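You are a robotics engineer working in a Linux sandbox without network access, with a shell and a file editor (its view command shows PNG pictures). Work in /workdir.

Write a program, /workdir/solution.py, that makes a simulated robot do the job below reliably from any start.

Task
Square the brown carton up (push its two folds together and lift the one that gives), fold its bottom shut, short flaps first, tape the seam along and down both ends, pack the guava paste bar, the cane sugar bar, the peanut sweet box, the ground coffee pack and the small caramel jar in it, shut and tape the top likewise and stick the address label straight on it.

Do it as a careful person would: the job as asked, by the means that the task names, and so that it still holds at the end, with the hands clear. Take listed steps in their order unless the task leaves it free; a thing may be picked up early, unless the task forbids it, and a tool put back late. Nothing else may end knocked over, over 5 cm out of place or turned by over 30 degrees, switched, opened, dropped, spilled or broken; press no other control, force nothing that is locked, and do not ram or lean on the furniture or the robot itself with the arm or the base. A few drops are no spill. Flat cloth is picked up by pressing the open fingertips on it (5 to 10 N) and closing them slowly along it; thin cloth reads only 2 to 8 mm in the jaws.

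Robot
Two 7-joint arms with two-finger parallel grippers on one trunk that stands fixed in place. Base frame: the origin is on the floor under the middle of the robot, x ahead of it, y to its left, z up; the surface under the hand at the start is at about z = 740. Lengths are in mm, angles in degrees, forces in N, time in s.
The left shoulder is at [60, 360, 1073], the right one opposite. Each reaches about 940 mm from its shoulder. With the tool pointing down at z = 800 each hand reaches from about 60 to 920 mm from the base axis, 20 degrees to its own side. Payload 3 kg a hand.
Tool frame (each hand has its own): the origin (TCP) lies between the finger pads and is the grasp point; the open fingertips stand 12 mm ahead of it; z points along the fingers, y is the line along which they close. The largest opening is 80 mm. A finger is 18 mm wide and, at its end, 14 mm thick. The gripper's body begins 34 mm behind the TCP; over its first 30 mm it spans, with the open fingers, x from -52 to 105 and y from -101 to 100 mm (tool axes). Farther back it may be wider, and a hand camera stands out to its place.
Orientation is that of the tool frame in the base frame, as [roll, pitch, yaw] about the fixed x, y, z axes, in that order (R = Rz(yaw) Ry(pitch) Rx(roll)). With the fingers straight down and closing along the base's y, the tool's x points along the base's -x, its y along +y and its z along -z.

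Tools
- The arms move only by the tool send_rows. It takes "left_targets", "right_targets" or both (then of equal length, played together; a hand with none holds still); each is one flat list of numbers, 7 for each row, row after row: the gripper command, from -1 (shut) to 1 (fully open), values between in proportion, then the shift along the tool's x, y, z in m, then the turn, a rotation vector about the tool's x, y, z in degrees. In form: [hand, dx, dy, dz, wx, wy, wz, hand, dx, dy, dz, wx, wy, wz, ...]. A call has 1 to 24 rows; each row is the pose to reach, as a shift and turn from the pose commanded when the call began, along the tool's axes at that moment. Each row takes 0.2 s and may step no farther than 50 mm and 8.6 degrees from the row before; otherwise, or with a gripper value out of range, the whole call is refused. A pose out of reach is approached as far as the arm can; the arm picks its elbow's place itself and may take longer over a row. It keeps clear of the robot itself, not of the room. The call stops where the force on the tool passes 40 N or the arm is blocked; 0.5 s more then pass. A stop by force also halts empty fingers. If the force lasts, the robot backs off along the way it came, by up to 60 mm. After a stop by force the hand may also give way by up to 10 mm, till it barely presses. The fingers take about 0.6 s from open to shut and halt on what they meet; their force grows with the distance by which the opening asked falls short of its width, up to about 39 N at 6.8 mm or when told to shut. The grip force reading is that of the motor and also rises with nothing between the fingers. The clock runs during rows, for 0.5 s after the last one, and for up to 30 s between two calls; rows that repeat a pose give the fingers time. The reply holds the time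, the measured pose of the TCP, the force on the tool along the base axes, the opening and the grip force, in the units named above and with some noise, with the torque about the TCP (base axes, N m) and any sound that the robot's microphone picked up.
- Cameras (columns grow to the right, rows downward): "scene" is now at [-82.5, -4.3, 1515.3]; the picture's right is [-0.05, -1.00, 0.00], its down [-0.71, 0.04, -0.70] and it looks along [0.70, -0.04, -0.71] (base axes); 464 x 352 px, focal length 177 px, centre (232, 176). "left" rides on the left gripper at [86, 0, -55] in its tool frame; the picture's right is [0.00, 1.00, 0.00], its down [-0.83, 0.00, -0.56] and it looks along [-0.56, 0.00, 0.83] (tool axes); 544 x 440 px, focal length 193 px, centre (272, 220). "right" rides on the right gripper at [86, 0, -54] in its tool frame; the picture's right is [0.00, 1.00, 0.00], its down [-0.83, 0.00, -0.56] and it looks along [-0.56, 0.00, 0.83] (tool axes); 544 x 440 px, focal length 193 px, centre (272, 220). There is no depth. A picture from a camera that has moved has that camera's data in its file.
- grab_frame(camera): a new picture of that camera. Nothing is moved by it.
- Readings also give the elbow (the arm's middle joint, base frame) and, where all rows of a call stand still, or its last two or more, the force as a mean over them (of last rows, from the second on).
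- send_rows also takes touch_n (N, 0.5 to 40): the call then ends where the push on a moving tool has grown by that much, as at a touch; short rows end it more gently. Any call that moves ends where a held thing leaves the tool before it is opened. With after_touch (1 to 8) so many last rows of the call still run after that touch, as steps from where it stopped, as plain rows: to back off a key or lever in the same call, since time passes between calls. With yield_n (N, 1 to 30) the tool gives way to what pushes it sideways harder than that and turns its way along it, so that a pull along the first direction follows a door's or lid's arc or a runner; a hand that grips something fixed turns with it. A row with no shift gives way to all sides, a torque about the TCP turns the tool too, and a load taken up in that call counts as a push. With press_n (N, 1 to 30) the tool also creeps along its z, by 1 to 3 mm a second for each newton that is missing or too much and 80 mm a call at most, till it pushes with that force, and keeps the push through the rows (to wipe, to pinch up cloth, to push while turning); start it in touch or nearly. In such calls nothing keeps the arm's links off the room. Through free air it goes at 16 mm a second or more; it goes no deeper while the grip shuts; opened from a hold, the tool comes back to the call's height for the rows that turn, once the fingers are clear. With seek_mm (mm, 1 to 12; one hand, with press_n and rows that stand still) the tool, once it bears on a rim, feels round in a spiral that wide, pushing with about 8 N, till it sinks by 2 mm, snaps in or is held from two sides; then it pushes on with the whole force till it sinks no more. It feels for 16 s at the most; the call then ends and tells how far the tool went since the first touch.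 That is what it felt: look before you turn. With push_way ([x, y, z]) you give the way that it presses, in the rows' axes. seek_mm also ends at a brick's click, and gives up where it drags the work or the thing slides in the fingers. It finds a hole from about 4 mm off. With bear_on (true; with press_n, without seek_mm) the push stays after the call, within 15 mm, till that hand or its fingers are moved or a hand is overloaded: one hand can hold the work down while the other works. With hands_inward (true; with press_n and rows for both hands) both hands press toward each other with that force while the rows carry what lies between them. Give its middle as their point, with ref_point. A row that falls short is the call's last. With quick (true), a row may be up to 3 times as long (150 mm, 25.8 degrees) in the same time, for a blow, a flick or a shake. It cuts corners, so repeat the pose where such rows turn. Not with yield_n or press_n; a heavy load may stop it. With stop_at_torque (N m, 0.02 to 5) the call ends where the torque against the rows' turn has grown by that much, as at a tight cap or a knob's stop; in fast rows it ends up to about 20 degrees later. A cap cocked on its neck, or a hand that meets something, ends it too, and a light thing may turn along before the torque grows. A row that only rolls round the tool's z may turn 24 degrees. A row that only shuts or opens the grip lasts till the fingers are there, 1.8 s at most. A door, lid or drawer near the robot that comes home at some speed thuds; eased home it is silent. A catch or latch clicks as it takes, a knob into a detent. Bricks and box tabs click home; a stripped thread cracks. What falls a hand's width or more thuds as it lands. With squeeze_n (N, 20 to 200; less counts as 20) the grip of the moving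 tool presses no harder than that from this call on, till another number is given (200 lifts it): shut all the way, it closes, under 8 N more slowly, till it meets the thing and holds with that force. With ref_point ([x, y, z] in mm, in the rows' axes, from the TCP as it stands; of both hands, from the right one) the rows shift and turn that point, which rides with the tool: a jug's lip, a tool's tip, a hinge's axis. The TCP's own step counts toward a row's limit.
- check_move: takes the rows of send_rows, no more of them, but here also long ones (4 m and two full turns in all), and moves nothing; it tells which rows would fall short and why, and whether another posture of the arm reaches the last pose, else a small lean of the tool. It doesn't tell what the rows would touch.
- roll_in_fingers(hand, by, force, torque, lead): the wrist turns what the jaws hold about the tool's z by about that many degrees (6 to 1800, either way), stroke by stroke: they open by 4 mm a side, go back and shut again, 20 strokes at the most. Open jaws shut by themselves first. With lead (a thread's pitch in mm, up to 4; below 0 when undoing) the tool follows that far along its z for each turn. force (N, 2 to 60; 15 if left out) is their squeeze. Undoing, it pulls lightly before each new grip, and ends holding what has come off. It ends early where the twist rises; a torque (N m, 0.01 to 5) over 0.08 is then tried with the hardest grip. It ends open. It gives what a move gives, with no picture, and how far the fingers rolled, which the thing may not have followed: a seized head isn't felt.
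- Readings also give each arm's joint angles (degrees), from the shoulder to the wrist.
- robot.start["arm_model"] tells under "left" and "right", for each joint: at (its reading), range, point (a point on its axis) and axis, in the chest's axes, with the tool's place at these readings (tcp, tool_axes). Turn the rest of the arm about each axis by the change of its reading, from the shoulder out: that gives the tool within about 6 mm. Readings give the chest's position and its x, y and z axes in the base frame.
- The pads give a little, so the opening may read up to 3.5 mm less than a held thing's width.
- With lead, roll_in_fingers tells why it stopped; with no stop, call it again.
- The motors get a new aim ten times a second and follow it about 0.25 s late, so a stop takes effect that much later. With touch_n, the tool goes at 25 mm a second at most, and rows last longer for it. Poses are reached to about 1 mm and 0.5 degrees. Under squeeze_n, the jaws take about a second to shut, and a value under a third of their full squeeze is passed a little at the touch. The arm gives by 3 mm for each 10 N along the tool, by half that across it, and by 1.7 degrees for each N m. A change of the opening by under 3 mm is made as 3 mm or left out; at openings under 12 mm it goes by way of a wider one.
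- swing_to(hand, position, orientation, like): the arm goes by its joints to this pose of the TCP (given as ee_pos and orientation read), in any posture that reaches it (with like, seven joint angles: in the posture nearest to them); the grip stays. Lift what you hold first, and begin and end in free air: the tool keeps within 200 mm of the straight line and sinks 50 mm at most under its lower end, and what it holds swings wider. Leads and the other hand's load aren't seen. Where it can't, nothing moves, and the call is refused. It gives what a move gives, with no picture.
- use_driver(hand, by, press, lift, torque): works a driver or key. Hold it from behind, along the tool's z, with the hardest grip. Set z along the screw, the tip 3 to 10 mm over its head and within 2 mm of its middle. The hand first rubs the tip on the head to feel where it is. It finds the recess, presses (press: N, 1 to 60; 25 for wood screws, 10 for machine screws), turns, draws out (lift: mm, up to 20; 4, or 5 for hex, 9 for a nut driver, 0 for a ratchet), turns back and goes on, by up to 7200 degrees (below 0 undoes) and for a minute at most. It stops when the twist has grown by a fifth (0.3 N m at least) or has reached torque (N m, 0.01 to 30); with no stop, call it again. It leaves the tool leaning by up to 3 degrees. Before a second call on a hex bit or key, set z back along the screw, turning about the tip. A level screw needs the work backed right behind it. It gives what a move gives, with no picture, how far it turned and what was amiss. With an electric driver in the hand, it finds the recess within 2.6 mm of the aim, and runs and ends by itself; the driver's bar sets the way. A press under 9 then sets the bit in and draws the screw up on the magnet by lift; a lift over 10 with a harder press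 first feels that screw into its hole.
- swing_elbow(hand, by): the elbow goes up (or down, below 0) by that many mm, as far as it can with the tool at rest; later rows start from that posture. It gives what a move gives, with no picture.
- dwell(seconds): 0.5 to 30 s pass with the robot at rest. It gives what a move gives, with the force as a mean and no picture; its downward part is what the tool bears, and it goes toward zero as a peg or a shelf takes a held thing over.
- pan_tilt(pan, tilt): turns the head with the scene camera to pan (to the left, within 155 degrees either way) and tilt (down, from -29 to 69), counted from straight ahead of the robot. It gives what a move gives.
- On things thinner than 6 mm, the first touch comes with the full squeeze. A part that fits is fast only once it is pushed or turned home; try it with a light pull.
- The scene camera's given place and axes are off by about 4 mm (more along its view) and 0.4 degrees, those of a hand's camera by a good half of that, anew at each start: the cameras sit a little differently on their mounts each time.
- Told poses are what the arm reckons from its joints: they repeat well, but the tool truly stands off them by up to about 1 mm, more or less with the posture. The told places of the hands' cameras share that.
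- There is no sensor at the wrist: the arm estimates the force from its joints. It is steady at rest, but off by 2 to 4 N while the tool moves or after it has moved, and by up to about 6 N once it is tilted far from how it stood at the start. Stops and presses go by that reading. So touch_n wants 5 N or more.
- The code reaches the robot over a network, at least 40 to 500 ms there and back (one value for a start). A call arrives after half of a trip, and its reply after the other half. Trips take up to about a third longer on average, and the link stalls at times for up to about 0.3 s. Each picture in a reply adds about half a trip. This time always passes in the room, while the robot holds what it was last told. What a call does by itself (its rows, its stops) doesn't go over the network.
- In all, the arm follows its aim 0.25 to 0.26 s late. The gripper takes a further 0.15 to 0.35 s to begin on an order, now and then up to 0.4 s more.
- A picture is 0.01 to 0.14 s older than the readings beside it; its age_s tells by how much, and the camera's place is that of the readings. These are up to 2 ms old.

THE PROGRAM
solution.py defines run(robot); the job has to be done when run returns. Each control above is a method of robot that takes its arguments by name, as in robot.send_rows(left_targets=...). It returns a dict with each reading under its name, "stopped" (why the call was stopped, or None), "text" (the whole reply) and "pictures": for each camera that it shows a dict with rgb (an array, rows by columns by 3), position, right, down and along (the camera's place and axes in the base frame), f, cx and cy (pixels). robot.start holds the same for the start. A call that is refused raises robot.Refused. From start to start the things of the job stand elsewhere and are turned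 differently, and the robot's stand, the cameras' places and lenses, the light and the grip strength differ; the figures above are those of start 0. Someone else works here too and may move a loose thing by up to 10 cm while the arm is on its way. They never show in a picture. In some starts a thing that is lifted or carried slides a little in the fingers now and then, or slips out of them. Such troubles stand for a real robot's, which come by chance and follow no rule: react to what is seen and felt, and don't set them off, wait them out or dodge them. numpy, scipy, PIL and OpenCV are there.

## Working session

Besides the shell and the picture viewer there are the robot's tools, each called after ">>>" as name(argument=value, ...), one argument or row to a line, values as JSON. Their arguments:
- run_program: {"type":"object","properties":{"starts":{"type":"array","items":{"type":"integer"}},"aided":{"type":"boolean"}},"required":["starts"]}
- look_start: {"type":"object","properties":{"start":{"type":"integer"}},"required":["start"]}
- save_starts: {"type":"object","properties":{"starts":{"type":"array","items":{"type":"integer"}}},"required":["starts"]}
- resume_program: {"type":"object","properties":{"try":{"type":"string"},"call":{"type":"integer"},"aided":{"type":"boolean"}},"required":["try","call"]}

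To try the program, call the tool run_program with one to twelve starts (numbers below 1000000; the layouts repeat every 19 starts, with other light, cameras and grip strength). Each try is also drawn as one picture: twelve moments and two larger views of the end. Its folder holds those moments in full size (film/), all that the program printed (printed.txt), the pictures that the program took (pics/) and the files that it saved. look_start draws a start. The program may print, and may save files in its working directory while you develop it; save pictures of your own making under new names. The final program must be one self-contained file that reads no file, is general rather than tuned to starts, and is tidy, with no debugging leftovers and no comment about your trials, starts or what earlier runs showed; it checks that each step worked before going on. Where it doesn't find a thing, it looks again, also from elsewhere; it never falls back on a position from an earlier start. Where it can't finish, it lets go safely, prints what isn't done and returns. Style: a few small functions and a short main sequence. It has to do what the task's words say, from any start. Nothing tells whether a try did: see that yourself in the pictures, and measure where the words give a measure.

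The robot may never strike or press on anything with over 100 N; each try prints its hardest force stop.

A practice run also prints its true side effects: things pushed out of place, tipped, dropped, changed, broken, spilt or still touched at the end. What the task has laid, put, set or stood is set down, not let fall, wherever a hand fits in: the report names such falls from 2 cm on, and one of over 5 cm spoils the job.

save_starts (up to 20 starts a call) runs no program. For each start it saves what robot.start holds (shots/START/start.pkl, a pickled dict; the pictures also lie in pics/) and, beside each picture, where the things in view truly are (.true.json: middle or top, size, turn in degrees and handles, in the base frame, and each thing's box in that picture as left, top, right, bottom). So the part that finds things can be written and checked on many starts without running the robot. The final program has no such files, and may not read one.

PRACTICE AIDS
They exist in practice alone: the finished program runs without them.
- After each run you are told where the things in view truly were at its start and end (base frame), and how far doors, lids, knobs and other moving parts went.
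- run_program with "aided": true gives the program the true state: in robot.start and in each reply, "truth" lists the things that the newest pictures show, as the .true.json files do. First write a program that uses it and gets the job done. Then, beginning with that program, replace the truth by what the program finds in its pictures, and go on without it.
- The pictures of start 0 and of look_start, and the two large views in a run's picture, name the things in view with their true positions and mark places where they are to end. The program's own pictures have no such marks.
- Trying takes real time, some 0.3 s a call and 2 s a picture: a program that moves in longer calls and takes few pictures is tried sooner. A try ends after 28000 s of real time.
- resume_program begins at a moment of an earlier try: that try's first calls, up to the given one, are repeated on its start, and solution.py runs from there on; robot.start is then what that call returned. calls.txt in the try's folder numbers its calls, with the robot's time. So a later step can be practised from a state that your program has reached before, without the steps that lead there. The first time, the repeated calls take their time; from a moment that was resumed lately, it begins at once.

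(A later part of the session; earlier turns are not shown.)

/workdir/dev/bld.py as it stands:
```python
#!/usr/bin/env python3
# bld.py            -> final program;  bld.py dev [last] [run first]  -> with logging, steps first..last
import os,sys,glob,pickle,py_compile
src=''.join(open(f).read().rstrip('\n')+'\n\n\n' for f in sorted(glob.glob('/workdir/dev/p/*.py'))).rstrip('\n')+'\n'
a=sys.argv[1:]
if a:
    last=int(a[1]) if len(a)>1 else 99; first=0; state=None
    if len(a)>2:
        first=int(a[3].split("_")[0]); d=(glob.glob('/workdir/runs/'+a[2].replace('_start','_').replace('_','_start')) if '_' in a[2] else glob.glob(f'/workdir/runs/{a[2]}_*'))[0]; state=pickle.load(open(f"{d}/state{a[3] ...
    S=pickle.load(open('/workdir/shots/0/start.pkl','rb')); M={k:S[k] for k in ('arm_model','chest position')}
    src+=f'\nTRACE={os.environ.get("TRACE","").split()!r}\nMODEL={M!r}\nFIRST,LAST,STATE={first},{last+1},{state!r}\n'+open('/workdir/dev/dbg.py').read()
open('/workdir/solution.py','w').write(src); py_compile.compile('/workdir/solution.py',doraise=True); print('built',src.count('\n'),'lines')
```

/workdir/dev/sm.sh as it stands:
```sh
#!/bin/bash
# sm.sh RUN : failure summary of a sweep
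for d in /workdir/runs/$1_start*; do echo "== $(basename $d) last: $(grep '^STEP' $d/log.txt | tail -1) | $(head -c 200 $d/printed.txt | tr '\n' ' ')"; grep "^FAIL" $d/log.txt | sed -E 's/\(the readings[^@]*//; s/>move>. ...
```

```bash
cd /workdir/dev; ./sm.sh 132; grep -v "measure_carton>\|let_go\|park>\|PRINT" ../runs/132_start127/log.txt | cut -c1-150 | sed -n '1,20p'; sed -n '/STEP 17/,$p' ../runs/132_start127/log.txt | cut -c1-190 | grep -v "measure_carton>"
```

```text
== 132_start127 last: STEP 14 pack the peanut sweet box n=645 t=1205 | Not done: pack the peanut sweet box; pack the grou 
      1 FAIL 14 pack the peanut sweet box  4 (left hand):  46 N @ pack>set_down
      1 FAIL 14 pack the peanut sweet box  4 (left hand):  49 N @ pack>set_down
      5 FAIL 14 pack the peanut sweet box a pose was out of reach @ pack
STEP 14 pack the peanut sweet box n=381 t=736
FIT 384 card 0.91 upright 751 19 -70.1 c112 flaps [18 -56 -38 -28] | true in [757 14 921] yaw 63.0 bw [680 55 876] bbf=53 fbf=46 lbf=87 lw=89 rbf=88
  386 t742 lookouts>swing l[620 330 1100] F[0 -2 0] w65.2 q[6 1 -3 113 0 66 3]
FIT 387 peanut s 0.94 959 340 -9 | err -1.8 5.5 1.8 tilt 0
  389 t764 approach>swing l[858 316 962] F[0 -2 1] w65.2 q[14 40 -13 90 -26 18 -131]
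  390 t765 approach>approach l[858 314 873] F[0 -2 1] w73.1
FIT 391 peanut s 1.00 962 334 -12 | err 1.2 -0.5 -0.9 tilt 0
FELT room peanut 47
  392 t767 lift_goods>take l[912 332 802] F[0 -2 1] w73.1
  393 t770 lift_goods>take l[936 340 770] F[-1 -2 0] w73.1
  394 t772 take>grip l[936 339 771] F[-1 -3 3] w44.5
  395 t773 bring_into_the_open>lift_goods l[935 340 810] F[0 -2 -2] w44.5
  396 t774 pack>bring_into_the_open l[936 339 860] F[0 -2 -2] w44.5
  397 t778 bring_into_the_open>carry l[780 374 858] F[0 -1 -1] w44.5
  398 t778 bring_into_the_open>set_down l[780 373 831] F[0 0 0] w44.5
  399 t781 set_down>lower l[780 373 772] F[0 0 3] w44.5
  400 t783 set_down>grip l[780 373 770] F[0 0 1] w54.6
  401 t785 bring_into_the_open>set_down l[780 373 970] F[1 -1 0] w54.6
  402 t788 lookouts>swing l[620 330 1100] F[0 -2 -1] w54.6 q[9 1 -6 113 0 66 3]
FIT 403 peanut s 0.97 778 415 -92 | err -2.2 2.0 -1.5 tilt 0
```

```bash
cd /workdir/dev; ./bld.py dev 18 131_124 17
```

```text
resume 131_start124 call 340
built 1674 lines
```

>>> resume_program(
  try="131_start124",
  call=340,
  aided=true,
)

```text
start 124: the program ran to its end; ended at 763 s after 35 calls; force stops 0; side effects: none; picture: runs/133_start124/film.png
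truly, at the start (base frame, mm): brown carton middle [710.0, 25.0, 742.0], turned -90.0 degrees; guava paste bar middle [806.0, 346.0, 756.0], turned -155.0 degrees; brown carton inside top [665.0, 25.0, 828.0], turned -90.0 degrees; cane sugar bar middle [671.0, 233.0, 754.0], turned 81.0 degrees; peanut sweet box middle [859.0, 243.0, 757.0], turned 49.0 degrees; ground coffee pack middle [708.0, 439.0, 759.0], turned -9.0 degrees; small caramel jar middle [587.0, 319.0, 770.0], turned 78.0 degrees; address label middle [695.0, -535.0, 815.0], turned -90.0 degrees; brown carton back bottom flap middle [616.0, -145.0, 752.0], turned to 0.0 degrees (shut 90.0, open 0.0); brown carton back wall middle [710.0, -145.0, 752.0], turned to 178.0 degrees (shut 90.0, open 0.0); red tape gun middle [724.0, -366.0, 769.0], turned 2.0 degrees; brown carton back top flap middle [804.0, -145.0, 752.0], turned to 0.0 degrees (shut 90.0, open 0.0); brown carton left bottom flap middle [620.0, 60.0, 749.0], turned to 0.0 degrees (shut 90.0, open 0.0); brown carton front bottom flap middle [616.0, 25.0, 742.0], turned to 0.0 degrees (shut 90.0, open 0.0); brown carton left wall middle [710.0, 60.0, 749.0], turned to 2.0 degrees (shut 90.0, open 0.0); label feeder middle [721.0, -535.0, 777.0], turned -90.0 degrees
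truly, at the end (base frame, mm): brown carton middle [567.0, -93.0, 792.0], turned 137.0 degrees; guava paste bar middle [668.0, -90.0, 763.0], turned -133.0 degrees; ground coffee pack middle [647.0, -7.0, 796.0], turned -134.0 degrees; small caramel jar middle [594.0, -60.0, 773.0], turned -117.0 degrees; address label middle [695.0, -535.0, 815.0], turned -90.0 degrees; brown carton back top flap middle [664.0, 19.0, 879.0], turned to 34.6 degrees (shut 90.0, open 0.0); brown carton front top flap middle [590.0, -68.0, 869.0], turned to 52.8 degrees (shut 90.0, open 0.0); brown carton right top flap middle [568.0, 27.0, 840.0], turned to 88.6 degrees (shut 90.0, open 0.0); brown carton left top flap middle [680.0, -83.0, 840.0], turned to 88.9 degrees (shut 90.0, open 0.0); brown carton right wall middle [535.0, 56.0, 792.0], turned to 87.7 degrees (shut 90.0, open 0.0); brown carton left wall middle [713.0, -112.0, 792.0], turned to 87.7 degrees (shut 90.0, open 0.0); brown carton back wall middle [681.0, 37.0, 792.0], turned to 92.3 degrees (shut 90.0, open 0.0)
truly, parts that move: brown carton back bottom flap turns from 90 (shut) to 0 (open) degrees: 0 at the start, -90 to 90.3 on the way, 90 at the end; brown carton back wall turns from 90 (shut) to 0 (open) degrees: 178 at the start, 45 to 178 on the way, 92.3 at the end; brown carton back top flap turns from 90 (shut) to 0 (open) degrees: 0 at the start, -107.7 to 88.4 on the way, 34.6 at the end; brown carton left bottom flap turns from 90 (shut) to 0 (open) degrees: 0 at the start, 0 to 123.6 on the way, 89.7 at the end; brown carton front bottom flap turns from 90 (shut) to 0 (open) degrees: 0 at the start, -108.5 to 90.3 on the way, 90 at the end; brown carton left wall turns from 90 (shut) to 0 (open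) degrees: 2 at the start, 2 to 135 on the way, 87.7 at the end; brown carton left top flap turns from 90 (shut) to 0 (open) degrees: 0 at the start, -99.6 to 126.3 on the way, 88.9 at the end; brown carton front top flap turns from 90 (shut) to 0 (open) degrees: 0 at the start, -89.6 to 90 on the way, 52.8 at the end
```

```bash
cd /workdir/dev; ./sm.sh 133; sed -n '/STEP 17/,/STEP 18/p' ../runs/133_start124/log.txt | cut -c1-190 | grep -v "measure_carton>"; ./bld.py dev; cp -r p p_134
```

```text
== 133_start124 last: STEP 18 fold the long top flaps n=357 t=722 | 
STEP 17 fold the short top flaps n=340 t=686
FIT 343 card 0.99 upright 627 -28 -44.1 c93 flaps [-52 -52 -55 -48] | true in [627 -32 748] yaw 136.0 bw [683 36 792] btf=-54 ftf=-44 ltf=-49 lw=88 rtf=-50
  345 t695 fold_short_flaps>swing l[473 122 1003] F[0 1 0] w62.0 q[26 -7 4 138 1 50 -15]
  346 t696 shut_short_flaps>fold_short_flaps l[474 122 879] F[0 -1 0] w50.0
  347 t699 fold_short_flaps>swing r[782 -178 1004] F[-1 1 2] w50.2 q[13 40 2 69 -1 71 -121]
  348 t701 shut_short_flaps>fold_short_flaps r[782 -177 878] F[-1 2 2] w50.2
  349 t706 shut_short_flaps>fold_short_flaps l[568 31 899] F[-1 -1 2] w50.2 r[687 -86 900] F[1 -2 3] w50.2
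  350 t710 shut_short_flaps>fold_short_flaps l[578 20 845] F[4 -3 3] w50.0 r[676 -74 842] F[-4 2 5] w50.0
  351 t712 shut_short_flaps>fold_short_flaps l[572 24 828] F[4 -2 4] w49.8 r[681 -79 826] F[-2 4 3] w50.4
  352 t715 shut_short_flaps>fold_short_flaps l[566 31 961] F[1 0 -2] w50.0 r[687 -87 958] F[-1 2 0] w50.2
  353 t717 shut_short_flaps>fold_short_flaps l[611 127 1013] F[1 -2 -1] w50.0 r[609 -219 1014] F[1 1 1] w50.2
FIT 356 card 0.99 upright 628 -27 -44.1 c92 flaps [64 64 -55 -48] | true in [627 -32 748] yaw 136.0 bw [683 35 792] bbf=90 btf=-54 fbf=90 ftf=-44 lbf=90 ltf=65 lw=88 rbf=90 rtf=64
STEP 18 fold the long top flaps n=357 t=722
built 1674 lines
```

>>> run_program(
  starts=[132,133,134,135,136,137,138,139,140,141,142,143],
  aided=true,
)

```text
start 132: the program ran to its end; ended at 1065 s after 562 calls; force stops 0; side effects: none; picture: runs/134_start132/film.png
truly, at the start (base frame, mm): brown carton middle [663.0, 72.0, 742.0], turned -87.0 degrees; guava paste bar middle [610.0, 280.0, 756.0], turned -88.0 degrees; brown carton inside top [619.0, 70.0, 828.0], turned -87.0 degrees; cane sugar bar middle [705.0, 280.0, 754.0], turned -88.0 degrees; peanut sweet box middle [867.0, 281.0, 757.0], turned 126.0 degrees; ground coffee pack middle [736.0, 390.0, 759.0], turned 148.0 degrees; small caramel jar middle [571.0, 403.0, 770.0], turned -113.0 degrees; address label middle [695.0, -485.0, 815.0], turned -90.0 degrees; brown carton back bottom flap middle [577.0, -102.0, 752.0], turned to 0.0 degrees (shut 90.0, open 0.0); brown carton front bottom flap middle [570.0, 68.0, 742.0], turned to 0.0 degrees (shut 90.0, open 0.0); brown carton left bottom flap middle [572.0, 103.0, 749.0], turned to 0.0 degrees (shut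 90.0, open 0.0); brown carton left wall middle [662.0, 107.0, 749.0], turned to 2.0 degrees (shut 90.0, open 0.0); brown carton back wall middle [671.0, -98.0, 752.0], turned to 178.0 degrees (shut 90.0, open 0.0); brown carton left top flap middle [752.0, 111.0, 749.0], turned to 0.0 degrees (shut 90.0, open 0.0)
truly, at the end (base frame, mm): brown carton middle [569.0, -87.0, 792.0], turned 134.0 degrees; address label middle [601.0, -47.0, 845.0], turned -130.0 degrees; red tape gun middle [723.0, -313.0, 769.0], turned 2.0 degrees; brown carton left top flap middle [683.0, -81.0, 839.0], turned to 89.8 degrees (shut 90.0, open 0.0); label feeder middle [724.0, -486.0, 777.0], turned -87.0 degrees; brown carton front top flap middle [600.0, -57.0, 843.0], turned to 90.1 degrees (shut 90.0, open 0.0); brown carton left wall middle [714.0, -111.0, 792.0], turned to 87.9 degrees (shut 90.0, open 0.0); brown carton right top flap middle [575.0, 33.0, 839.0], turned to 89.8 degrees (shut 90.0, open 0.0); brown carton back top flap middle [658.0, 9.0, 843.0], turned to 90.0 degrees (shut 90.0, open 0.0); brown carton right wall middle [544.0, 63.0, 792.0], turned to 87.9 degrees (shut 90.0, open 0.0); brown carton back wall middle [689.0, 39.0, 792.0], turned to 92.1 degrees (shut 90.0, open 0.0)
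truly, parts that move: brown carton back bottom flap turns from 90 (shut) to 0 (open) degrees: 0 at the start, -89.9 to 90.3 on the way, 90 at the end; brown carton front bottom flap turns from 90 (shut) to 0 (open) degrees: 0 at the start, -109.3 to 90.3 on the way, 90 at the end; brown carton left bottom flap turns from 90 (shut) to 0 (open) degrees: 0 at the start, 0 to 128.1 on the way, 89.7 at the end; brown carton left wall turns from 90 (shut) to 0 (open) degrees: 2 at the start, 2 to 135 on the way, 87.9 at the end; brown carton back wall turns from 90 (shut) to 0 (open) degrees: 178 at the start, 45 to 178 on the way, 92.1 at the end; brown carton left top flap turns from 90 (shut) to 0 (open) degrees: 0 at the start, -99.8 to 124.9 on the way, 89.8 at the end; brown carton back top flap turns from 90 (shut) to 0 (open) degrees: 0 at the start, -108.8 to 90.3 on the way, 90 at the end; brown carton right bottom flap turns from 90 (shut) to 0 (open) degrees: -0 at the start, -0 to 124.3 on the way, 89.7 at the end

start 133: the program ran to its end; ended at 957 s after 492 calls; force stops 0; side effects: none; picture: runs/134_start133/film.png
truly, at the start (base frame, mm): guava paste bar middle [575.0, 258.0, 756.0], turned -54.0 degrees; brown carton inside top [665.0, 75.0, 828.0], turned -90.0 degrees; cane sugar bar middle [755.0, 309.0, 754.0], turned -83.0 degrees; peanut sweet box middle [847.0, 295.0, 757.0], turned 52.0 degrees; ground coffee pack middle [794.0, 488.0, 759.0], turned 75.0 degrees; small caramel jar middle [665.0, 386.0, 770.0], turned -84.0 degrees; address label middle [695.0, -485.0, 815.0], turned -90.0 degrees; brown carton right bottom flap middle [620.0, -130.0, 745.0], turned to -0.0 degrees (shut 90.0, open 0.0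); brown carton back bottom flap middle [616.0, -95.0, 752.0], turned to 0.0 degrees (shut 90.0, open 0.0); brown carton back wall middle [710.0, -95.0, 752.0], turned to 178.0 degrees (shut 90.0, open 0.0); red tape gun middle [724.0, -316.0, 769.0], turned 2.0 degrees; brown carton back top flap middle [804.0, -95.0, 752.0], turned to 0.0 degrees (shut 90.0, open 0.0); brown carton front bottom flap middle [616.0, 75.0, 742.0], turned to 0.0 degrees (shut 90.0, open 0.0); brown carton left bottom flap middle [620.0, 110.0, 749.0], turned to 0.0 degrees (shut 90.0, open 0.0); brown carton left wall middle [710.0, 110.0, 749.0], turned to 2.0 degrees (shut 90.0, open 0.0); label feeder middle [721.0, -485.0, 777.0], turned -90.0 degrees
truly, at the end (base frame, mm): brown carton middle [562.0, -84.0, 792.0], turned 138.0 degrees; address label middle [597.0, -50.0, 845.0], turned -132.0 degrees; red tape gun middle [724.0, -317.0, 769.0], turned 2.0 degrees; brown carton left top flap middle [678.0, -72.0, 839.0], turned to 89.9 degrees (shut 90.0, open 0.0); label feeder middle [722.0, -485.0, 777.0], turned -90.0 degrees; brown carton front top flap middle [591.0, -52.0, 843.0], turned to 90.1 degrees (shut 90.0, open 0.0); brown carton left wall middle [711.0, -100.0, 792.0], turned to 89.5 degrees (shut 90.0, open 0.0); brown carton right top flap middle [561.0, 33.0, 839.0], turned to 89.9 degrees (shut 90.0, open 0.0); brown carton back top flap middle [648.0, 14.0, 843.0], turned to 90.1 degrees (shut 90.0, open 0.0); brown carton right wall middle [529.0, 62.0, 792.0], turned to 89.5 degrees (shut 90.0, open 0.0); brown carton back wall middle [677.0, 46.0, 792.0], turned to 90.5 degrees (shut 90.0, open 0.0)
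truly, parts that move: brown carton right bottom flap turns from 90 (shut) to 0 (open) degrees: -0 at the start, -0 to 125 on the way, 89.7 at the end; brown carton back bottom flap turns from 90 (shut) to 0 (open) degrees: 0 at the start, -89.8 to 90.4 on the way, 90 at the end; brown carton back wall turns from 90 (shut) to 0 (open) degrees: 178 at the start, 45 to 178 on the way, 90.5 at the end; brown carton back top flap turns from 90 (shut) to 0 (open) degrees: 0 at the start, -108.5 to 90.3 on the way, 90.1 at the end; brown carton front bottom flap turns from 90 (shut) to 0 (open) degrees: 0 at the start, -109 to 90.3 on the way, 90 at the end; brown carton left bottom flap turns from 90 (shut) to 0 (open) degrees: 0 at the start, 0 to 128.6 on the way, 89.7 at the end; brown carton left wall turns from 90 (shut) to 0 (open) degrees: 2 at the start, 2 to 135 on the way, 89.5 at the end; brown carton left top flap turns from 90 (shut) to 0 (open) degrees: 0 at the start, -100.3 to 125.7 on the way, 89.9 at the end

start 134: the program ran to its end; ended at 1051 s after 480 calls; force stops 0; side effects: none; picture: runs/134_start134/film.png
truly, at the start (base frame, mm): brown carton middle [677.0, 43.0, 742.0], turned -84.0 degrees; guava paste bar middle [700.0, 299.0, 756.0], turned 13.0 degrees; brown carton inside top [632.0, 38.0, 828.0], turned -84.0 degrees; cane sugar bar middle [581.0, 307.0, 754.0], turned 30.0 degrees; peanut sweet box middle [703.0, 540.0, 757.0], turned 98.0 degrees; ground coffee pack middle [857.0, 242.0, 759.0], turned 94.0 degrees; small caramel jar middle [581.0, 513.0, 770.0], turned -90.0 degrees; address label middle [728.0, -510.0, 815.0], turned -105.0 degrees; brown carton back wall middle [694.0, -127.0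, 752.0], turned to 178.0 degrees (shut 90.0, open 0.0); brown carton back bottom flap middle [600.0, -136.0, 752.0], turned to 0.0 degrees (shut 90.0, open 0.0); brown carton back top flap middle [787.0, -117.0, 752.0], turned to 0.0 degrees (shut 90.0, open 0.0); brown carton front bottom flap middle [583.0, 33.0, 742.0], turned to 0.0 degrees (shut 90.0, open 0.0); red tape gun middle [803.0, -305.0, 769.0], turned -5.0 degrees; brown carton left wall middle [673.0, 77.0, 749.0], turned to 2.0 degrees (shut 90.0, open 0.0); brown carton left bottom flap middle [584.0, 69.0, 749.0], turned to 0.0 degrees (shut 90.0, open 0.0); brown carton front top flap middle [770.0, 52.0, 742.0], turned to 0.0 degrees (shut 90.0, open 0.0)
truly, at the end (base frame, mm): brown carton middle [576.0, -91.0, 792.0], turned 137.0 degrees; address label middle [608.0, -57.0, 845.0], turned -135.0 degrees; brown carton left top flap middle [692.0, -81.0, 839.0], turned to 89.9 degrees (shut 90.0, open 0.0); brown carton front top flap middle [605.0, -60.0, 843.0], turned to 90.1 degrees (shut 90.0, open 0.0); brown carton left wall middle [724.0, -110.0, 792.0], turned to 89.5 degrees (shut 90.0, open 0.0); red tape gun middle [804.0, -303.0, 769.0], turned -7.0 degrees; label feeder middle [754.0, -517.0, 777.0], turned -105.0 degrees; brown carton right top flap middle [577.0, 27.0, 839.0], turned to 89.9 degrees (shut 90.0, open 0.0); brown carton back top flap middle [664.0, 5.0, 843.0], turned to 90.0 degrees (shut 90.0, open 0.0); brown carton right wall middle [545.0, 56.0, 792.0], turned to 89.5 degrees (shut 90.0, open 0.0); brown carton back wall middle [693.0, 37.0, 792.0], turned to 90.5 degrees (shut 90.0, open 0.0)
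truly, parts that move: brown carton back wall turns from 90 (shut) to 0 (open) degrees: 178 at the start, 45 to 178 on the way, 90.5 at the end; brown carton back bottom flap turns from 90 (shut) to 0 (open) degrees: 0 at the start, -89.5 to 90.3 on the way, 90 at the end; brown carton back top flap turns from 90 (shut) to 0 (open) degrees: 0 at the start, -108.7 to 90.3 on the way, 90 at the end; brown carton front bottom flap turns from 90 (shut) to 0 (open) degrees: 0 at the start, -108.2 to 90.3 on the way, 90 at the end; brown carton left wall turns from 90 (shut) to 0 (open) degrees: 2 at the start, 2 to 135 on the way, 89.5 at the end; brown carton left bottom flap turns from 90 (shut) to 0 (open) degrees: 0 at the start, 0 to 124.4 on the way, 89.7 at the end; brown carton front top flap turns from 90 (shut) to 0 (open) degrees: 0 at the start, -91.4 to 90.3 on the way, 90.1 at the end; brown carton left top flap turns from 90 (shut) to 0 (open) degrees: 0 at the start, -100.9 to 125.7 on the way, 89.9 at the end

start 135: the program ran to its end; ended at 1024 s after 507 calls; force stops 0; side effects: none; picture: runs/134_start135/film.png
truly, at the start (base frame, mm): guava paste bar middle [610.0, 180.0, 756.0], turned -88.0 degrees; brown carton inside top [665.0, -25.0, 828.0], turned -90.0 degrees; cane sugar bar middle [729.0, 157.0, 754.0], turned 79.0 degrees; peanut sweet box middle [841.0, 340.0, 757.0], turned -168.0 degrees; ground coffee pack middle [698.0, 369.0, 759.0], turned -10.0 degrees; small caramel jar middle [868.0, 136.0, 770.0], turned -170.0 degrees; address label middle [695.0, -585.0, 815.0], turned -90.0 degrees; brown carton back bottom flap middle [616.0, -195.0, 752.0], turned to 0.0 degrees (shut 90.0, open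 0.0); brown carton back wall middle [710.0, -195.0, 752.0], turned to 178.0 degrees (shut 90.0, open 0.0); brown carton front bottom flap middle [616.0, -25.0, 742.0], turned to 0.0 degrees (shut 90.0, open 0.0); brown carton left bottom flap middle [620.0, 10.0, 749.0], turned to 0.0 degrees (shut 90.0, open 0.0); brown carton back top flap middle [804.0, -195.0, 752.0], turned to 0.0 degrees (shut 90.0, open 0.0); brown carton left wall middle [710.0, 10.0, 749.0], turned to 2.0 degrees (shut 90.0, open 0.0); red tape gun middle [724.0, -416.0, 769.0], turned 2.0 degrees
truly, at the end (base frame, mm): brown carton middle [567.0, -87.0, 792.0], turned 137.0 degrees; address label middle [600.0, -54.0, 845.0], turned -134.0 degrees; red tape gun middle [723.0, -416.0, 769.0], turned 2.0 degrees; brown carton left top flap middle [684.0, -77.0, 839.0], turned to 89.9 degrees (shut 90.0, open 0.0); brown carton front top flap middle [597.0, -55.0, 843.0], turned to 90.2 degrees (shut 90.0, open 0.0); brown carton left wall middle [716.0, -106.0, 792.0], turned to 89.8 degrees (shut 90.0, open 0.0); brown carton right top flap middle [569.0, 30.0, 839.0], turned to 89.9 degrees (shut 90.0, open 0.0); brown carton back top flap middle [656.0, 9.0, 843.0], turned to 90.1 degrees (shut 90.0, open 0.0); brown carton right wall middle [537.0, 60.0, 792.0], turned to 89.8 degrees (shut 90.0, open 0.0); label feeder middle [722.0, -585.0, 777.0], turned -90.0 degrees; brown carton back wall middle [685.0, 41.0, 792.0], turned to 90.2 degrees (shut 90.0, open 0.0)
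truly, parts that move: brown carton back bottom flap turns from 90 (shut) to 0 (open) degrees: 0 at the start, -89.4 to 90.3 on the way, 90 at the end; brown carton back wall turns from 90 (shut) to 0 (open) degrees: 178 at the start, 45 to 178 on the way, 90.2 at the end; brown carton front bottom flap turns from 90 (shut) to 0 (open) degrees: 0 at the start, -110 to 90.3 on the way, 90 at the end; brown carton left bottom flap turns from 90 (shut) to 0 (open) degrees: 0 at the start, 0 to 126.9 on the way, 89.7 at the end; brown carton back top flap turns from 90 (shut) to 0 (open) degrees: 0 at the start, -108.5 to 90.3 on the way, 90.1 at the end; brown carton left wall turns from 90 (shut) to 0 (open) degrees: 2 at the start, 2 to 135 on the way, 89.8 at the end; brown carton left top flap turns from 90 (shut) to 0 (open) degrees: 0 at the start, -99.1 to 125.8 on the way, 89.9 at the end; brown carton front top flap turns from 90 (shut) to 0 (open) degrees: 0 at the start, -88.6 to 90.3 on the way, 90.2 at the end

start 136: the program ran to its end; ended at 1049 s after 537 calls; force stops 0; side effects: none; picture: runs/134_start136/film.png
truly, at the start (base frame, mm): brown carton middle [710.0, 25.0, 742.0], turned -90.0 degrees; guava paste bar middle [640.0, 247.0, 756.0], turned 70.0 degrees; brown carton inside top [665.0, 25.0, 828.0], turned -90.0 degrees; cane sugar bar middle [889.0, 184.0, 754.0], turned 103.0 degrees; peanut sweet box middle [727.0, 263.0, 757.0], turned 109.0 degrees; ground coffee pack middle [784.0, 404.0, 759.0], turned -85.0 degrees; small caramel jar middle [615.0, 386.0, 770.0], turned -27.0 degrees; address label middle [695.0, -535.0, 815.0], turned -90.0 degrees; brown carton back wall middle [710.0, -145.0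, 752.0], turned to 178.0 degrees (shut 90.0, open 0.0); brown carton back bottom flap middle [616.0, -145.0, 752.0], turned to 0.0 degrees (shut 90.0, open 0.0); brown carton back top flap middle [804.0, -145.0, 752.0], turned to 0.0 degrees (shut 90.0, open 0.0); red tape gun middle [724.0, -366.0, 769.0], turned 2.0 degrees; brown carton left bottom flap middle [620.0, 60.0, 749.0], turned to 0.0 degrees (shut 90.0, open 0.0); brown carton left wall middle [710.0, 60.0, 749.0], turned to 2.0 degrees (shut 90.0, open 0.0); brown carton front bottom flap middle [616.0, 25.0, 742.0], turned to 0.0 degrees (shut 90.0, open 0.0); brown carton front top flap middle [804.0, 25.0, 742.0], turned to 0.0 degrees (shut 90.0, open 0.0)
truly, at the end (base frame, mm): brown carton middle [571.0, -83.0, 792.0], turned 134.0 degrees; address label middle [597.0, -47.0, 846.0], turned -135.0 degrees; red tape gun middle [726.0, -364.0, 769.0], turned 1.0 degrees; brown carton left top flap middle [685.0, -78.0, 839.0], turned to 89.9 degrees (shut 90.0, open 0.0); brown carton front top flap middle [602.0, -53.0, 843.0], turned to 90.2 degrees (shut 90.0, open 0.0); brown carton left wall middle [716.0, -108.0, 792.0], turned to 87.8 degrees (shut 90.0, open 0.0); brown carton right top flap middle [578.0, 37.0, 839.0], turned to 89.9 degrees (shut 90.0, open 0.0); label feeder middle [721.0, -535.0, 777.0], turned -90.0 degrees; brown carton back top flap middle [661.0, 12.0, 843.0], turned to 90.1 degrees (shut 90.0, open 0.0); brown carton right wall middle [547.0, 67.0, 792.0], turned to 87.8 degrees (shut 90.0, open 0.0); brown carton back wall middle [692.0, 42.0, 792.0], turned to 92.2 degrees (shut 90.0, open 0.0)
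truly, parts that move: brown carton back wall turns from 90 (shut) to 0 (open) degrees: 178 at the start, 45 to 178 on the way, 92.2 at the end; brown carton back bottom flap turns from 90 (shut) to 0 (open) degrees: 0 at the start, -89.5 to 90.3 on the way, 90 at the end; brown carton back top flap turns from 90 (shut) to 0 (open) degrees: 0 at the start, -108.9 to 90.3 on the way, 90.1 at the end; brown carton left bottom flap turns from 90 (shut) to 0 (open) degrees: 0 at the start, 0 to 127.5 on the way, 89.7 at the end; brown carton left wall turns from 90 (shut) to 0 (open) degrees: 2 at the start, 2 to 135 on the way, 87.8 at the end; brown carton front bottom flap turns from 90 (shut) to 0 (open) degrees: 0 at the start, -108.9 to 90.3 on the way, 90 at the end; brown carton front top flap turns from 90 (shut) to 0 (open) degrees: 0 at the start, -89.5 to 90.4 on the way, 90.2 at the end; brown carton left top flap turns from 90 (shut) to 0 (open) degrees: 0 at the start, -100.6 to 125.5 on the way, 89.9 at the end

start 137: the program ran to its end; ended at 769 s after 395 calls; force stops 0; side effects: none; picture: runs/134_start137/film.png
truly, at the start (base frame, mm): brown carton middle [710.0, 175.0, 742.0], turned -90.0 degrees; guava paste bar middle [705.0, 369.0, 756.0], turned -170.0 degrees; brown carton inside top [665.0, 175.0, 828.0], turned -90.0 degrees; cane sugar bar middle [699.0, 594.0, 754.0], turned -83.0 degrees; peanut sweet box middle [860.0, 403.0, 757.0], turned -34.0 degrees; ground coffee pack middle [831.0, 554.0, 759.0], turned 152.0 degrees; small caramel jar middle [570.0, 477.0, 770.0], turned -170.0 degrees; address label middle [695.0, -385.0, 815.0], turned -90.0 degrees; brown carton back bottom flap middle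 [616.0, 5.0, 752.0], turned to 0.0 degrees (shut 90.0, open 0.0); brown carton right bottom flap middle [620.0, -30.0, 745.0], turned to -0.0 degrees (shut 90.0, open 0.0); brown carton left bottom flap middle [620.0, 210.0, 749.0], turned to 0.0 degrees (shut 90.0, open 0.0); brown carton front bottom flap middle [616.0, 175.0, 742.0], turned to 0.0 degrees (shut 90.0, open 0.0); brown carton left wall middle [710.0, 210.0, 749.0], turned to 2.0 degrees (shut 90.0, open 0.0); brown carton back wall middle [710.0, 5.0, 752.0], turned to 178.0 degrees (shut 90.0, open 0.0)
truly, at the end (base frame, mm): brown carton middle [680.0, 148.0, 876.0], turned 145.0 degrees; guava paste bar middle [705.0, 369.0, 756.0], turned -170.0 degrees; cane sugar bar middle [699.0, 594.0, 754.0], turned -83.0 degrees; peanut sweet box middle [860.0, 403.0, 757.0], turned -34.0 degrees; ground coffee pack middle [831.0, 554.0, 759.0], turned 152.0 degrees; small caramel jar middle [570.0, 477.0, 770.0], turned -170.0 degrees; address label middle [695.0, -385.0, 815.0], turned -90.0 degrees; brown carton front bottom flap middle [662.0, 123.0, 957.0], turned to 46.3 degrees (shut 90.0, open 0.0); brown carton right bottom flap middle [565.0, 123.0, 925.0], turned to 87.6 degrees (shut 90.0, open 0.0); brown carton right wall middle [530.0, 148.0, 876.0], turned to 89.7 degrees (shut 90.0, open 0.0); brown carton back bottom flap middle [599.0, 35.0, 954.0], turned to 51.5 degrees (shut 90.0, open 0.0); label feeder middle [721.0, -385.0, 777.0], turned -90.0 degrees; brown carton left bottom flap middle [694.0, 32.0, 925.0], turned to 87.2 degrees (shut 90.0, open 0.0); brown carton front top flap middle [679.0, 147.0, 783.0], turned to 1.3 degrees (shut 90.0, open 0.0); brown carton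 right top flap middle [530.0, 148.0, 787.0], turned to -0.0 degrees (shut 90.0, open 0.0); brown carton back wall middle [579.0, 7.0, 876.0], turned to 90.3 degrees (shut 90.0, open 0.0)
truly, parts that move: brown carton back bottom flap turns from 90 (shut) to 0 (open) degrees: 0 at the start, -90.1 to 90 on the way, 51.5 at the end; brown carton right bottom flap turns from 90 (shut) to 0 (open) degrees: -0 at the start, -0 to 123.4 on the way, 87.6 at the end; brown carton left bottom flap turns from 90 (shut) to 0 (open) degrees: 0 at the start, 0 to 124.9 on the way, 87.2 at the end; brown carton front bottom flap turns from 90 (shut) to 0 (open) degrees: 0 at the start, -109.4 to 90.3 on the way, 46.3 at the end; brown carton left wall turns from 90 (shut) to 0 (open) degrees: 2 at the start, 2 to 135 on the way, 89.7 at the end; brown carton back wall turns from 90 (shut) to 0 (open) degrees: 178 at the start, 45 to 178 on the way, 90.3 at the end; brown carton left top flap turns from 90 (shut) to 0 (open) degrees: 0 at the start, 0 to 0 on the way, 0 at the end; brown carton front top flap turns from 90 (shut) to 0 (open) degrees: 0 at the start, -1.2 to 1.3 on the way, 1.3 at the end
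Not done: tape the bottom; turn the carton over; s

start 138: the program ran to its end; ended at 1752 s after 1002 calls; force stops 0; side effects: none; picture: runs/134_start138/film.png
truly, at the start (base frame, mm): brown carton middle [708.0, 8.0, 742.0], turned -80.0 degrees; guava paste bar middle [644.0, 219.0, 756.0], turned -94.0 degrees; brown carton inside top [664.0, 0.0, 828.0], turned -80.0 degrees; cane sugar bar middle [749.0, 217.0, 754.0], turned 169.0 degrees; peanut sweet box middle [934.0, 243.0, 757.0], turned -67.0 degrees; ground coffee pack middle [765.0, 371.0, 759.0], turned -84.0 degrees; small caramel jar middle [865.0, 455.0, 770.0], turned -39.0 degrees; address label middle [665.0, -553.0, 815.0], turned -117.0 degrees; brown carton back bottom flap middle [645.0, -176.0, 752.0], turned to 0.0 degrees (shut 90.0, open 0.0); brown carton back wall middle [737.0, -159.0, 752.0], turned to 178.0 degrees (shut 90.0, open 0.0); brown carton front bottom flap middle [615.0, -8.0, 742.0], turned to 0.0 degrees (shut 90.0, open 0.0); red tape gun middle [766.0, -328.0, 769.0], turned -9.0 degrees; brown carton left bottom flap middle [613.0, 27.0, 749.0], turned to 0.0 degrees (shut 90.0, open 0.0); brown carton back top flap middle [830.0, -143.0, 752.0], turned to 0.0 degrees (shut 90.0, open 0.0); brown carton left wall middle [701.0, 43.0, 749.0], turned to 2.0 degrees (shut 90.0, open 0.0); brown carton front top flap middle [800.0, 25.0, 742.0], turned to 0.0 degrees (shut 90.0, open 0.0)
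truly, at the end (base frame, mm): brown carton middle [567.0, -95.0, 792.0], turned 137.0 degrees; address label middle [600.0, -39.0, 846.0], turned -122.0 degrees; brown carton left top flap middle [681.0, -85.0, 839.0], turned to 89.7 degrees (shut 90.0, open 0.0); brown carton front top flap middle [597.0, -64.0, 843.0], turned to 89.9 degrees (shut 90.0, open 0.0); red tape gun middle [765.0, -346.0, 769.0], turned -21.0 degrees; brown carton left wall middle [713.0, -113.0, 792.0], turned to 87.8 degrees (shut 90.0, open 0.0); brown carton right top flap middle [568.0, 25.0, 839.0], turned to 89.7 degrees (shut 90.0, open 0.0); label feeder middle [688.0, -565.0, 777.0], turned -117.0 degrees; brown carton back top flap middle [652.0, 4.0, 843.0], turned to 89.8 degrees (shut 90.0, open 0.0); brown carton right wall middle [536.0, 54.0, 792.0], turned to 87.8 degrees (shut 90.0, open 0.0); brown carton back wall middle [682.0, 35.0, 792.0], turned to 92.2 degrees (shut 90.0, open 0.0)
truly, parts that move: brown carton back bottom flap turns from 90 (shut) to 0 (open) degrees: 0 at the start, -89.9 to 90.3 on the way, 90 at the end; brown carton back wall turns from 90 (shut) to 0 (open) degrees: 178 at the start, 45 to 178 on the way, 92.2 at the end; brown carton front bottom flap turns from 90 (shut) to 0 (open) degrees: 0 at the start, -109.2 to 90.3 on the way, 90 at the end; brown carton left bottom flap turns from 90 (shut) to 0 (open) degrees: 0 at the start, 0 to 123 on the way, 89.7 at the end; brown carton back top flap turns from 90 (shut) to 0 (open) degrees: 0 at the start, -108.3 to 90.3 on the way, 89.8 at the end; brown carton left wall turns from 90 (shut) to 0 (open) degrees: 2 at the start, 2 to 135 on the way, 87.8 at the end; brown carton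 front top flap turns from 90 (shut) to 0 (open) degrees: 0 at the start, -89.4 to 90.3 on the way, 89.9 at the end; brown carton left top flap turns from 90 (shut) to 0 (open) degrees: 0 at the start, -100.1 to 125.8 on the way, 89.7 at the end
Not done: press the label on; put the gun back

start 139: the program ran to its end; ended at 1150 s after 486 calls; force stops 0; side effects: none; picture: runs/134_start139/film.png
truly, at the start (base frame, mm): brown carton middle [676.0, 15.0, 742.0], turned -80.0 degrees; guava paste bar middle [622.0, 216.0, 756.0], turned 133.0 degrees; brown carton inside top [632.0, 7.0, 828.0], turned -80.0 degrees; cane sugar bar middle [860.0, 263.0, 754.0], turned -134.0 degrees; peanut sweet box middle [738.0, 280.0, 757.0], turned -119.0 degrees; ground coffee pack middle [865.0, 412.0, 759.0], turned 116.0 degrees; small caramel jar middle [680.0, 434.0, 770.0], turned -130.0 degrees; address label middle [674.0, -577.0, 815.0], turned -70.0 degrees; brown carton back bottom flap middle [614.0, -169.0, 752.0], turned to 0.0 degrees (shut 90.0, open 0.0); brown carton back wall middle [707.0, -152.0, 752.0], turned to 178.0 degrees (shut 90.0, open 0.0); brown carton back top flap middle [799.0, -135.0, 752.0], turned to 0.0 degrees (shut 90.0, open 0.0); brown carton front bottom flap middle [583.0, -2.0, 742.0], turned to 0.0 degrees (shut 90.0, open 0.0); brown carton left bottom flap middle [581.0, 33.0, 749.0], turned to 0.0 degrees (shut 90.0, open 0.0); brown carton left wall middle [669.0, 50.0, 749.0], turned to 2.0 degrees (shut 90.0, open 0.0); brown carton front top flap middle [768.0, 32.0, 742.0], turned to 0.0 degrees (shut 90.0, open 0.0); red tape gun middle [739.0, -374.0, 769.0], turned 0.0 degrees
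truly, at the end (base frame, mm): brown carton middle [576.0, -91.0, 792.0], turned 136.0 degrees; address label middle [608.0, -51.0, 845.0], turned -134.0 degrees; red tape gun middle [741.0, -375.0, 769.0], turned -1.0 degrees; brown carton left top flap middle [690.0, -83.0, 839.0], turned to 89.9 degrees (shut 90.0, open 0.0); brown carton front top flap middle [606.0, -60.0, 843.0], turned to 90.1 degrees (shut 90.0, open 0.0); brown carton left wall middle [722.0, -112.0, 792.0], turned to 87.9 degrees (shut 90.0, open 0.0); brown carton right top flap middle [579.0, 29.0, 839.0], turned to 89.9 degrees (shut 90.0, open 0.0); label feeder middle [699.0, -568.0, 777.0], turned -70.0 degrees; brown carton back top flap middle [663.0, 6.0, 843.0], turned to 90.1 degrees (shut 90.0, open 0.0); brown carton right wall middle [547.0, 58.0, 792.0], turned to 87.9 degrees (shut 90.0, open 0.0); brown carton back wall middle [693.0, 37.0, 792.0], turned to 92.1 degrees (shut 90.0, open 0.0)
truly, parts that move: brown carton back bottom flap turns from 90 (shut) to 0 (open) degrees: 0 at the start, -89.4 to 90.3 on the way, 90 at the end; brown carton back wall turns from 90 (shut) to 0 (open) degrees: 178 at the start, 45 to 178 on the way, 92.1 at the end; brown carton back top flap turns from 90 (shut) to 0 (open) degrees: 0 at the start, -109.6 to 90.3 on the way, 90.1 at the end; brown carton front bottom flap turns from 90 (shut) to 0 (open) degrees: 0 at the start, -109.9 to 90.3 on the way, 90 at the end; brown carton left bottom flap turns from 90 (shut) to 0 (open) degrees: 0 at the start, 0 to 123.6 on the way, 89.7 at the end; brown carton left wall turns from 90 (shut) to 0 (open) degrees: 2 at the start, 2 to 135 on the way, 87.9 at the end; brown carton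 front top flap turns from 90 (shut) to 0 (open) degrees: 0 at the start, -89.9 to 90.3 on the way, 90.1 at the end; brown carton left top flap turns from 90 (shut) to 0 (open) degrees: 0 at the start, -99.6 to 124.4 on the way, 89.9 at the end

start 140: the program ran to its end; ended at 1194 s after 589 calls; force stops 0; side effects: none; picture: runs/134_start140/film.png
truly, at the start (base frame, mm): guava paste bar middle [609.0, 428.0, 756.0], turned 155.0 degrees; brown carton inside top [680.0, 166.0, 828.0], turned -99.0 degrees; cane sugar bar middle [720.0, 357.0, 754.0], turned -85.0 degrees; peanut sweet box middle [840.0, 366.0, 757.0], turned -103.0 degrees; ground coffee pack middle [904.0, 495.0, 759.0], turned -53.0 degrees; small caramel jar middle [737.0, 530.0, 770.0], turned -31.0 degrees; address label middle [705.0, -370.0, 815.0], turned -115.0 degrees; brown carton right bottom flap middle [603.0, -30.0, 745.0], turned to -0.0 degrees (shut 90.0, open 0.0); brown carton back wall middle [698.0, -9.0, 752.0], turned to 178.0 degrees (shut 90.0, open 0.0); brown carton back bottom flap middle [605.0, 5.0, 752.0], turned to 0.0 degrees (shut 90.0, open 0.0); red tape gun middle [751.0, -200.0, 769.0], turned -8.0 degrees; brown carton back top flap middle [790.0, -23.0, 752.0], turned to 0.0 degrees (shut 90.0, open 0.0); label feeder middle [729.0, -381.0, 777.0], turned -115.0 degrees; brown carton front bottom flap middle [631.0, 173.0, 742.0], turned to 0.0 degrees (shut 90.0, open 0.0)
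truly, at the end (base frame, mm): brown carton middle [577.0, -8.0, 792.0], turned 140.0 degrees; address label middle [610.0, 37.0, 845.0], turned -129.0 degrees; brown carton right top flap middle [571.0, 112.0, 839.0], turned to 89.9 degrees (shut 90.0, open 0.0); label feeder middle [729.0, -381.0, 777.0], turned -115.0 degrees; brown carton back top flap middle [656.0, 96.0, 843.0], turned to 90.0 degrees (shut 90.0, open 0.0); brown carton right wall middle [537.0, 139.0, 792.0], turned to 87.8 degrees (shut 90.0, open 0.0); brown carton back wall middle [683.0, 129.0, 792.0], turned to 92.2 degrees (shut 90.0, open 0.0); red tape gun middle [754.0, -201.0, 769.0], turned -8.0 degrees; brown carton front top flap middle [604.0, 25.0, 843.0], turned to 90.1 degrees (shut 90.0, open 0.0); brown carton left top flap middle [689.0, 9.0, 839.0], turned to 89.9 degrees (shut 90.0, open 0.0)
truly, parts that move: brown carton right bottom flap turns from 90 (shut) to 0 (open) degrees: -0 at the start, -0 to 124.2 on the way, 89.7 at the end; brown carton back wall turns from 90 (shut) to 0 (open) degrees: 178 at the start, 45 to 178 on the way, 92.2 at the end; brown carton back bottom flap turns from 90 (shut) to 0 (open) degrees: 0 at the start, -89.1 to 90.3 on the way, 90 at the end; brown carton back top flap turns from 90 (shut) to 0 (open) degrees: 0 at the start, -108.8 to 90.3 on the way, 90 at the end; brown carton front bottom flap turns from 90 (shut) to 0 (open) degrees: 0 at the start, -108.8 to 90.3 on the way, 90 at the end; brown carton left bottom flap turns from 90 (shut) to 0 (open) degrees: 0 at the start, 0 to 127.2 on the way, 89.7 at the end; brown carton left wall turns from 90 (shut) to 0 (open) degrees: 2 at the start, 2 to 135 on the way, 87.8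 at the end; brown carton left top flap turns from 90 (shut) to 0 (open) degrees: 0 at the start, -100.4 to 123.8 on the way, 89.9 at the end

start 141: the program ran to its end; ended at 1366 s after 691 calls; force stops 2, the hardest at 40 N; side effects: none; picture: runs/134_start141/film.png
truly, at the start (base frame, mm): brown carton middle [682.0, 75.0, 742.0], turned -75.0 degrees; guava paste bar middle [616.0, 301.0, 756.0], turned -99.0 degrees; brown carton inside top [639.0, 63.0, 828.0], turned -75.0 degrees; cane sugar bar middle [697.0, 403.0, 754.0], turned 104.0 degrees; peanut sweet box middle [918.0, 271.0, 757.0], turned 93.0 degrees; ground coffee pack middle [830.0, 305.0, 759.0], turned -80.0 degrees; small caramel jar middle [715.0, 301.0, 770.0], turned -162.0 degrees; address label middle [880.0, -528.0, 815.0], turned -54.0 degrees; brown carton back bottom flap middle [636.0, -114.0, 752.0], turned to 0.0 degrees (shut 90.0, open 0.0); brown carton front bottom flap middle [592.0, 50.0, 742.0], turned to 0.0 degrees (shut 90.0, open 0.0); brown carton back wall middle [727.0, -89.0, 752.0], turned to 178.0 degrees (shut 90.0, open 0.0); brown carton left bottom flap middle [586.0, 85.0, 749.0], turned to 0.0 degrees (shut 90.0, open 0.0); brown carton left wall middle [673.0, 109.0, 749.0], turned to 2.0 degrees (shut 90.0, open 0.0)
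truly, at the end (base frame, mm): brown carton middle [574.0, -91.0, 792.0], turned 140.0 degrees; address label middle [603.0, -59.0, 845.0], turned -129.0 degrees; brown carton left top flap middle [688.0, -74.0, 839.0], turned to 89.9 degrees (shut 90.0, open 0.0); brown carton front top flap middle [602.0, -58.0, 843.0], turned to 90.1 degrees (shut 90.0, open 0.0); red tape gun middle [805.0, -340.0, 769.0], turned -12.0 degrees; brown carton left wall middle [722.0, -101.0, 792.0], turned to 88.9 degrees (shut 90.0, open 0.0); brown carton right top flap middle [568.0, 27.0, 839.0], turned to 89.9 degrees (shut 90.0, open 0.0); brown carton back top flap middle [655.0, 11.0, 843.0], turned to 90.1 degrees (shut 90.0, open 0.0); brown carton right wall middle [534.0, 54.0, 792.0], turned to 88.9 degrees (shut 90.0, open 0.0); brown carton back wall middle [682.0, 45.0, 792.0], turned to 91.1 degrees (shut 90.0, open 0.0)
truly, parts that move: brown carton back bottom flap turns from 90 (shut) to 0 (open) degrees: 0 at the start, -90 to 90.4 on the way, 90 at the end; brown carton front bottom flap turns from 90 (shut) to 0 (open) degrees: 0 at the start, -110 to 90.3 on the way, 90 at the end; brown carton back wall turns from 90 (shut) to 0 (open) degrees: 178 at the start, 45 to 178 on the way, 91.1 at the end; brown carton left bottom flap turns from 90 (shut) to 0 (open) degrees: 0 at the start, 0 to 124.2 on the way, 89.8 at the end; brown carton left wall turns from 90 (shut) to 0 (open) degrees: 2 at the start, 2 to 89 on the way, 88.9 at the end; brown carton left top flap turns from 90 (shut) to 0 (open) degrees: 0 at the start, -99.9 to 128.1 on the way, 89.9 at the end; brown carton front top flap turns from 90 (shut) to 0 (open) degrees: 0 at the start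, -89.5 to 90.3 on the way, 90.1 at the end; brown carton back top flap turns from 90 (shut) to 0 (open) degrees: 0 at the start, -110.2 to 90.3 on the way, 90.1 at the end

start 142: the program ran to its end; ended at 1030 s after 511 calls; force stops 0; side effects: none; picture: runs/134_start142/film.png
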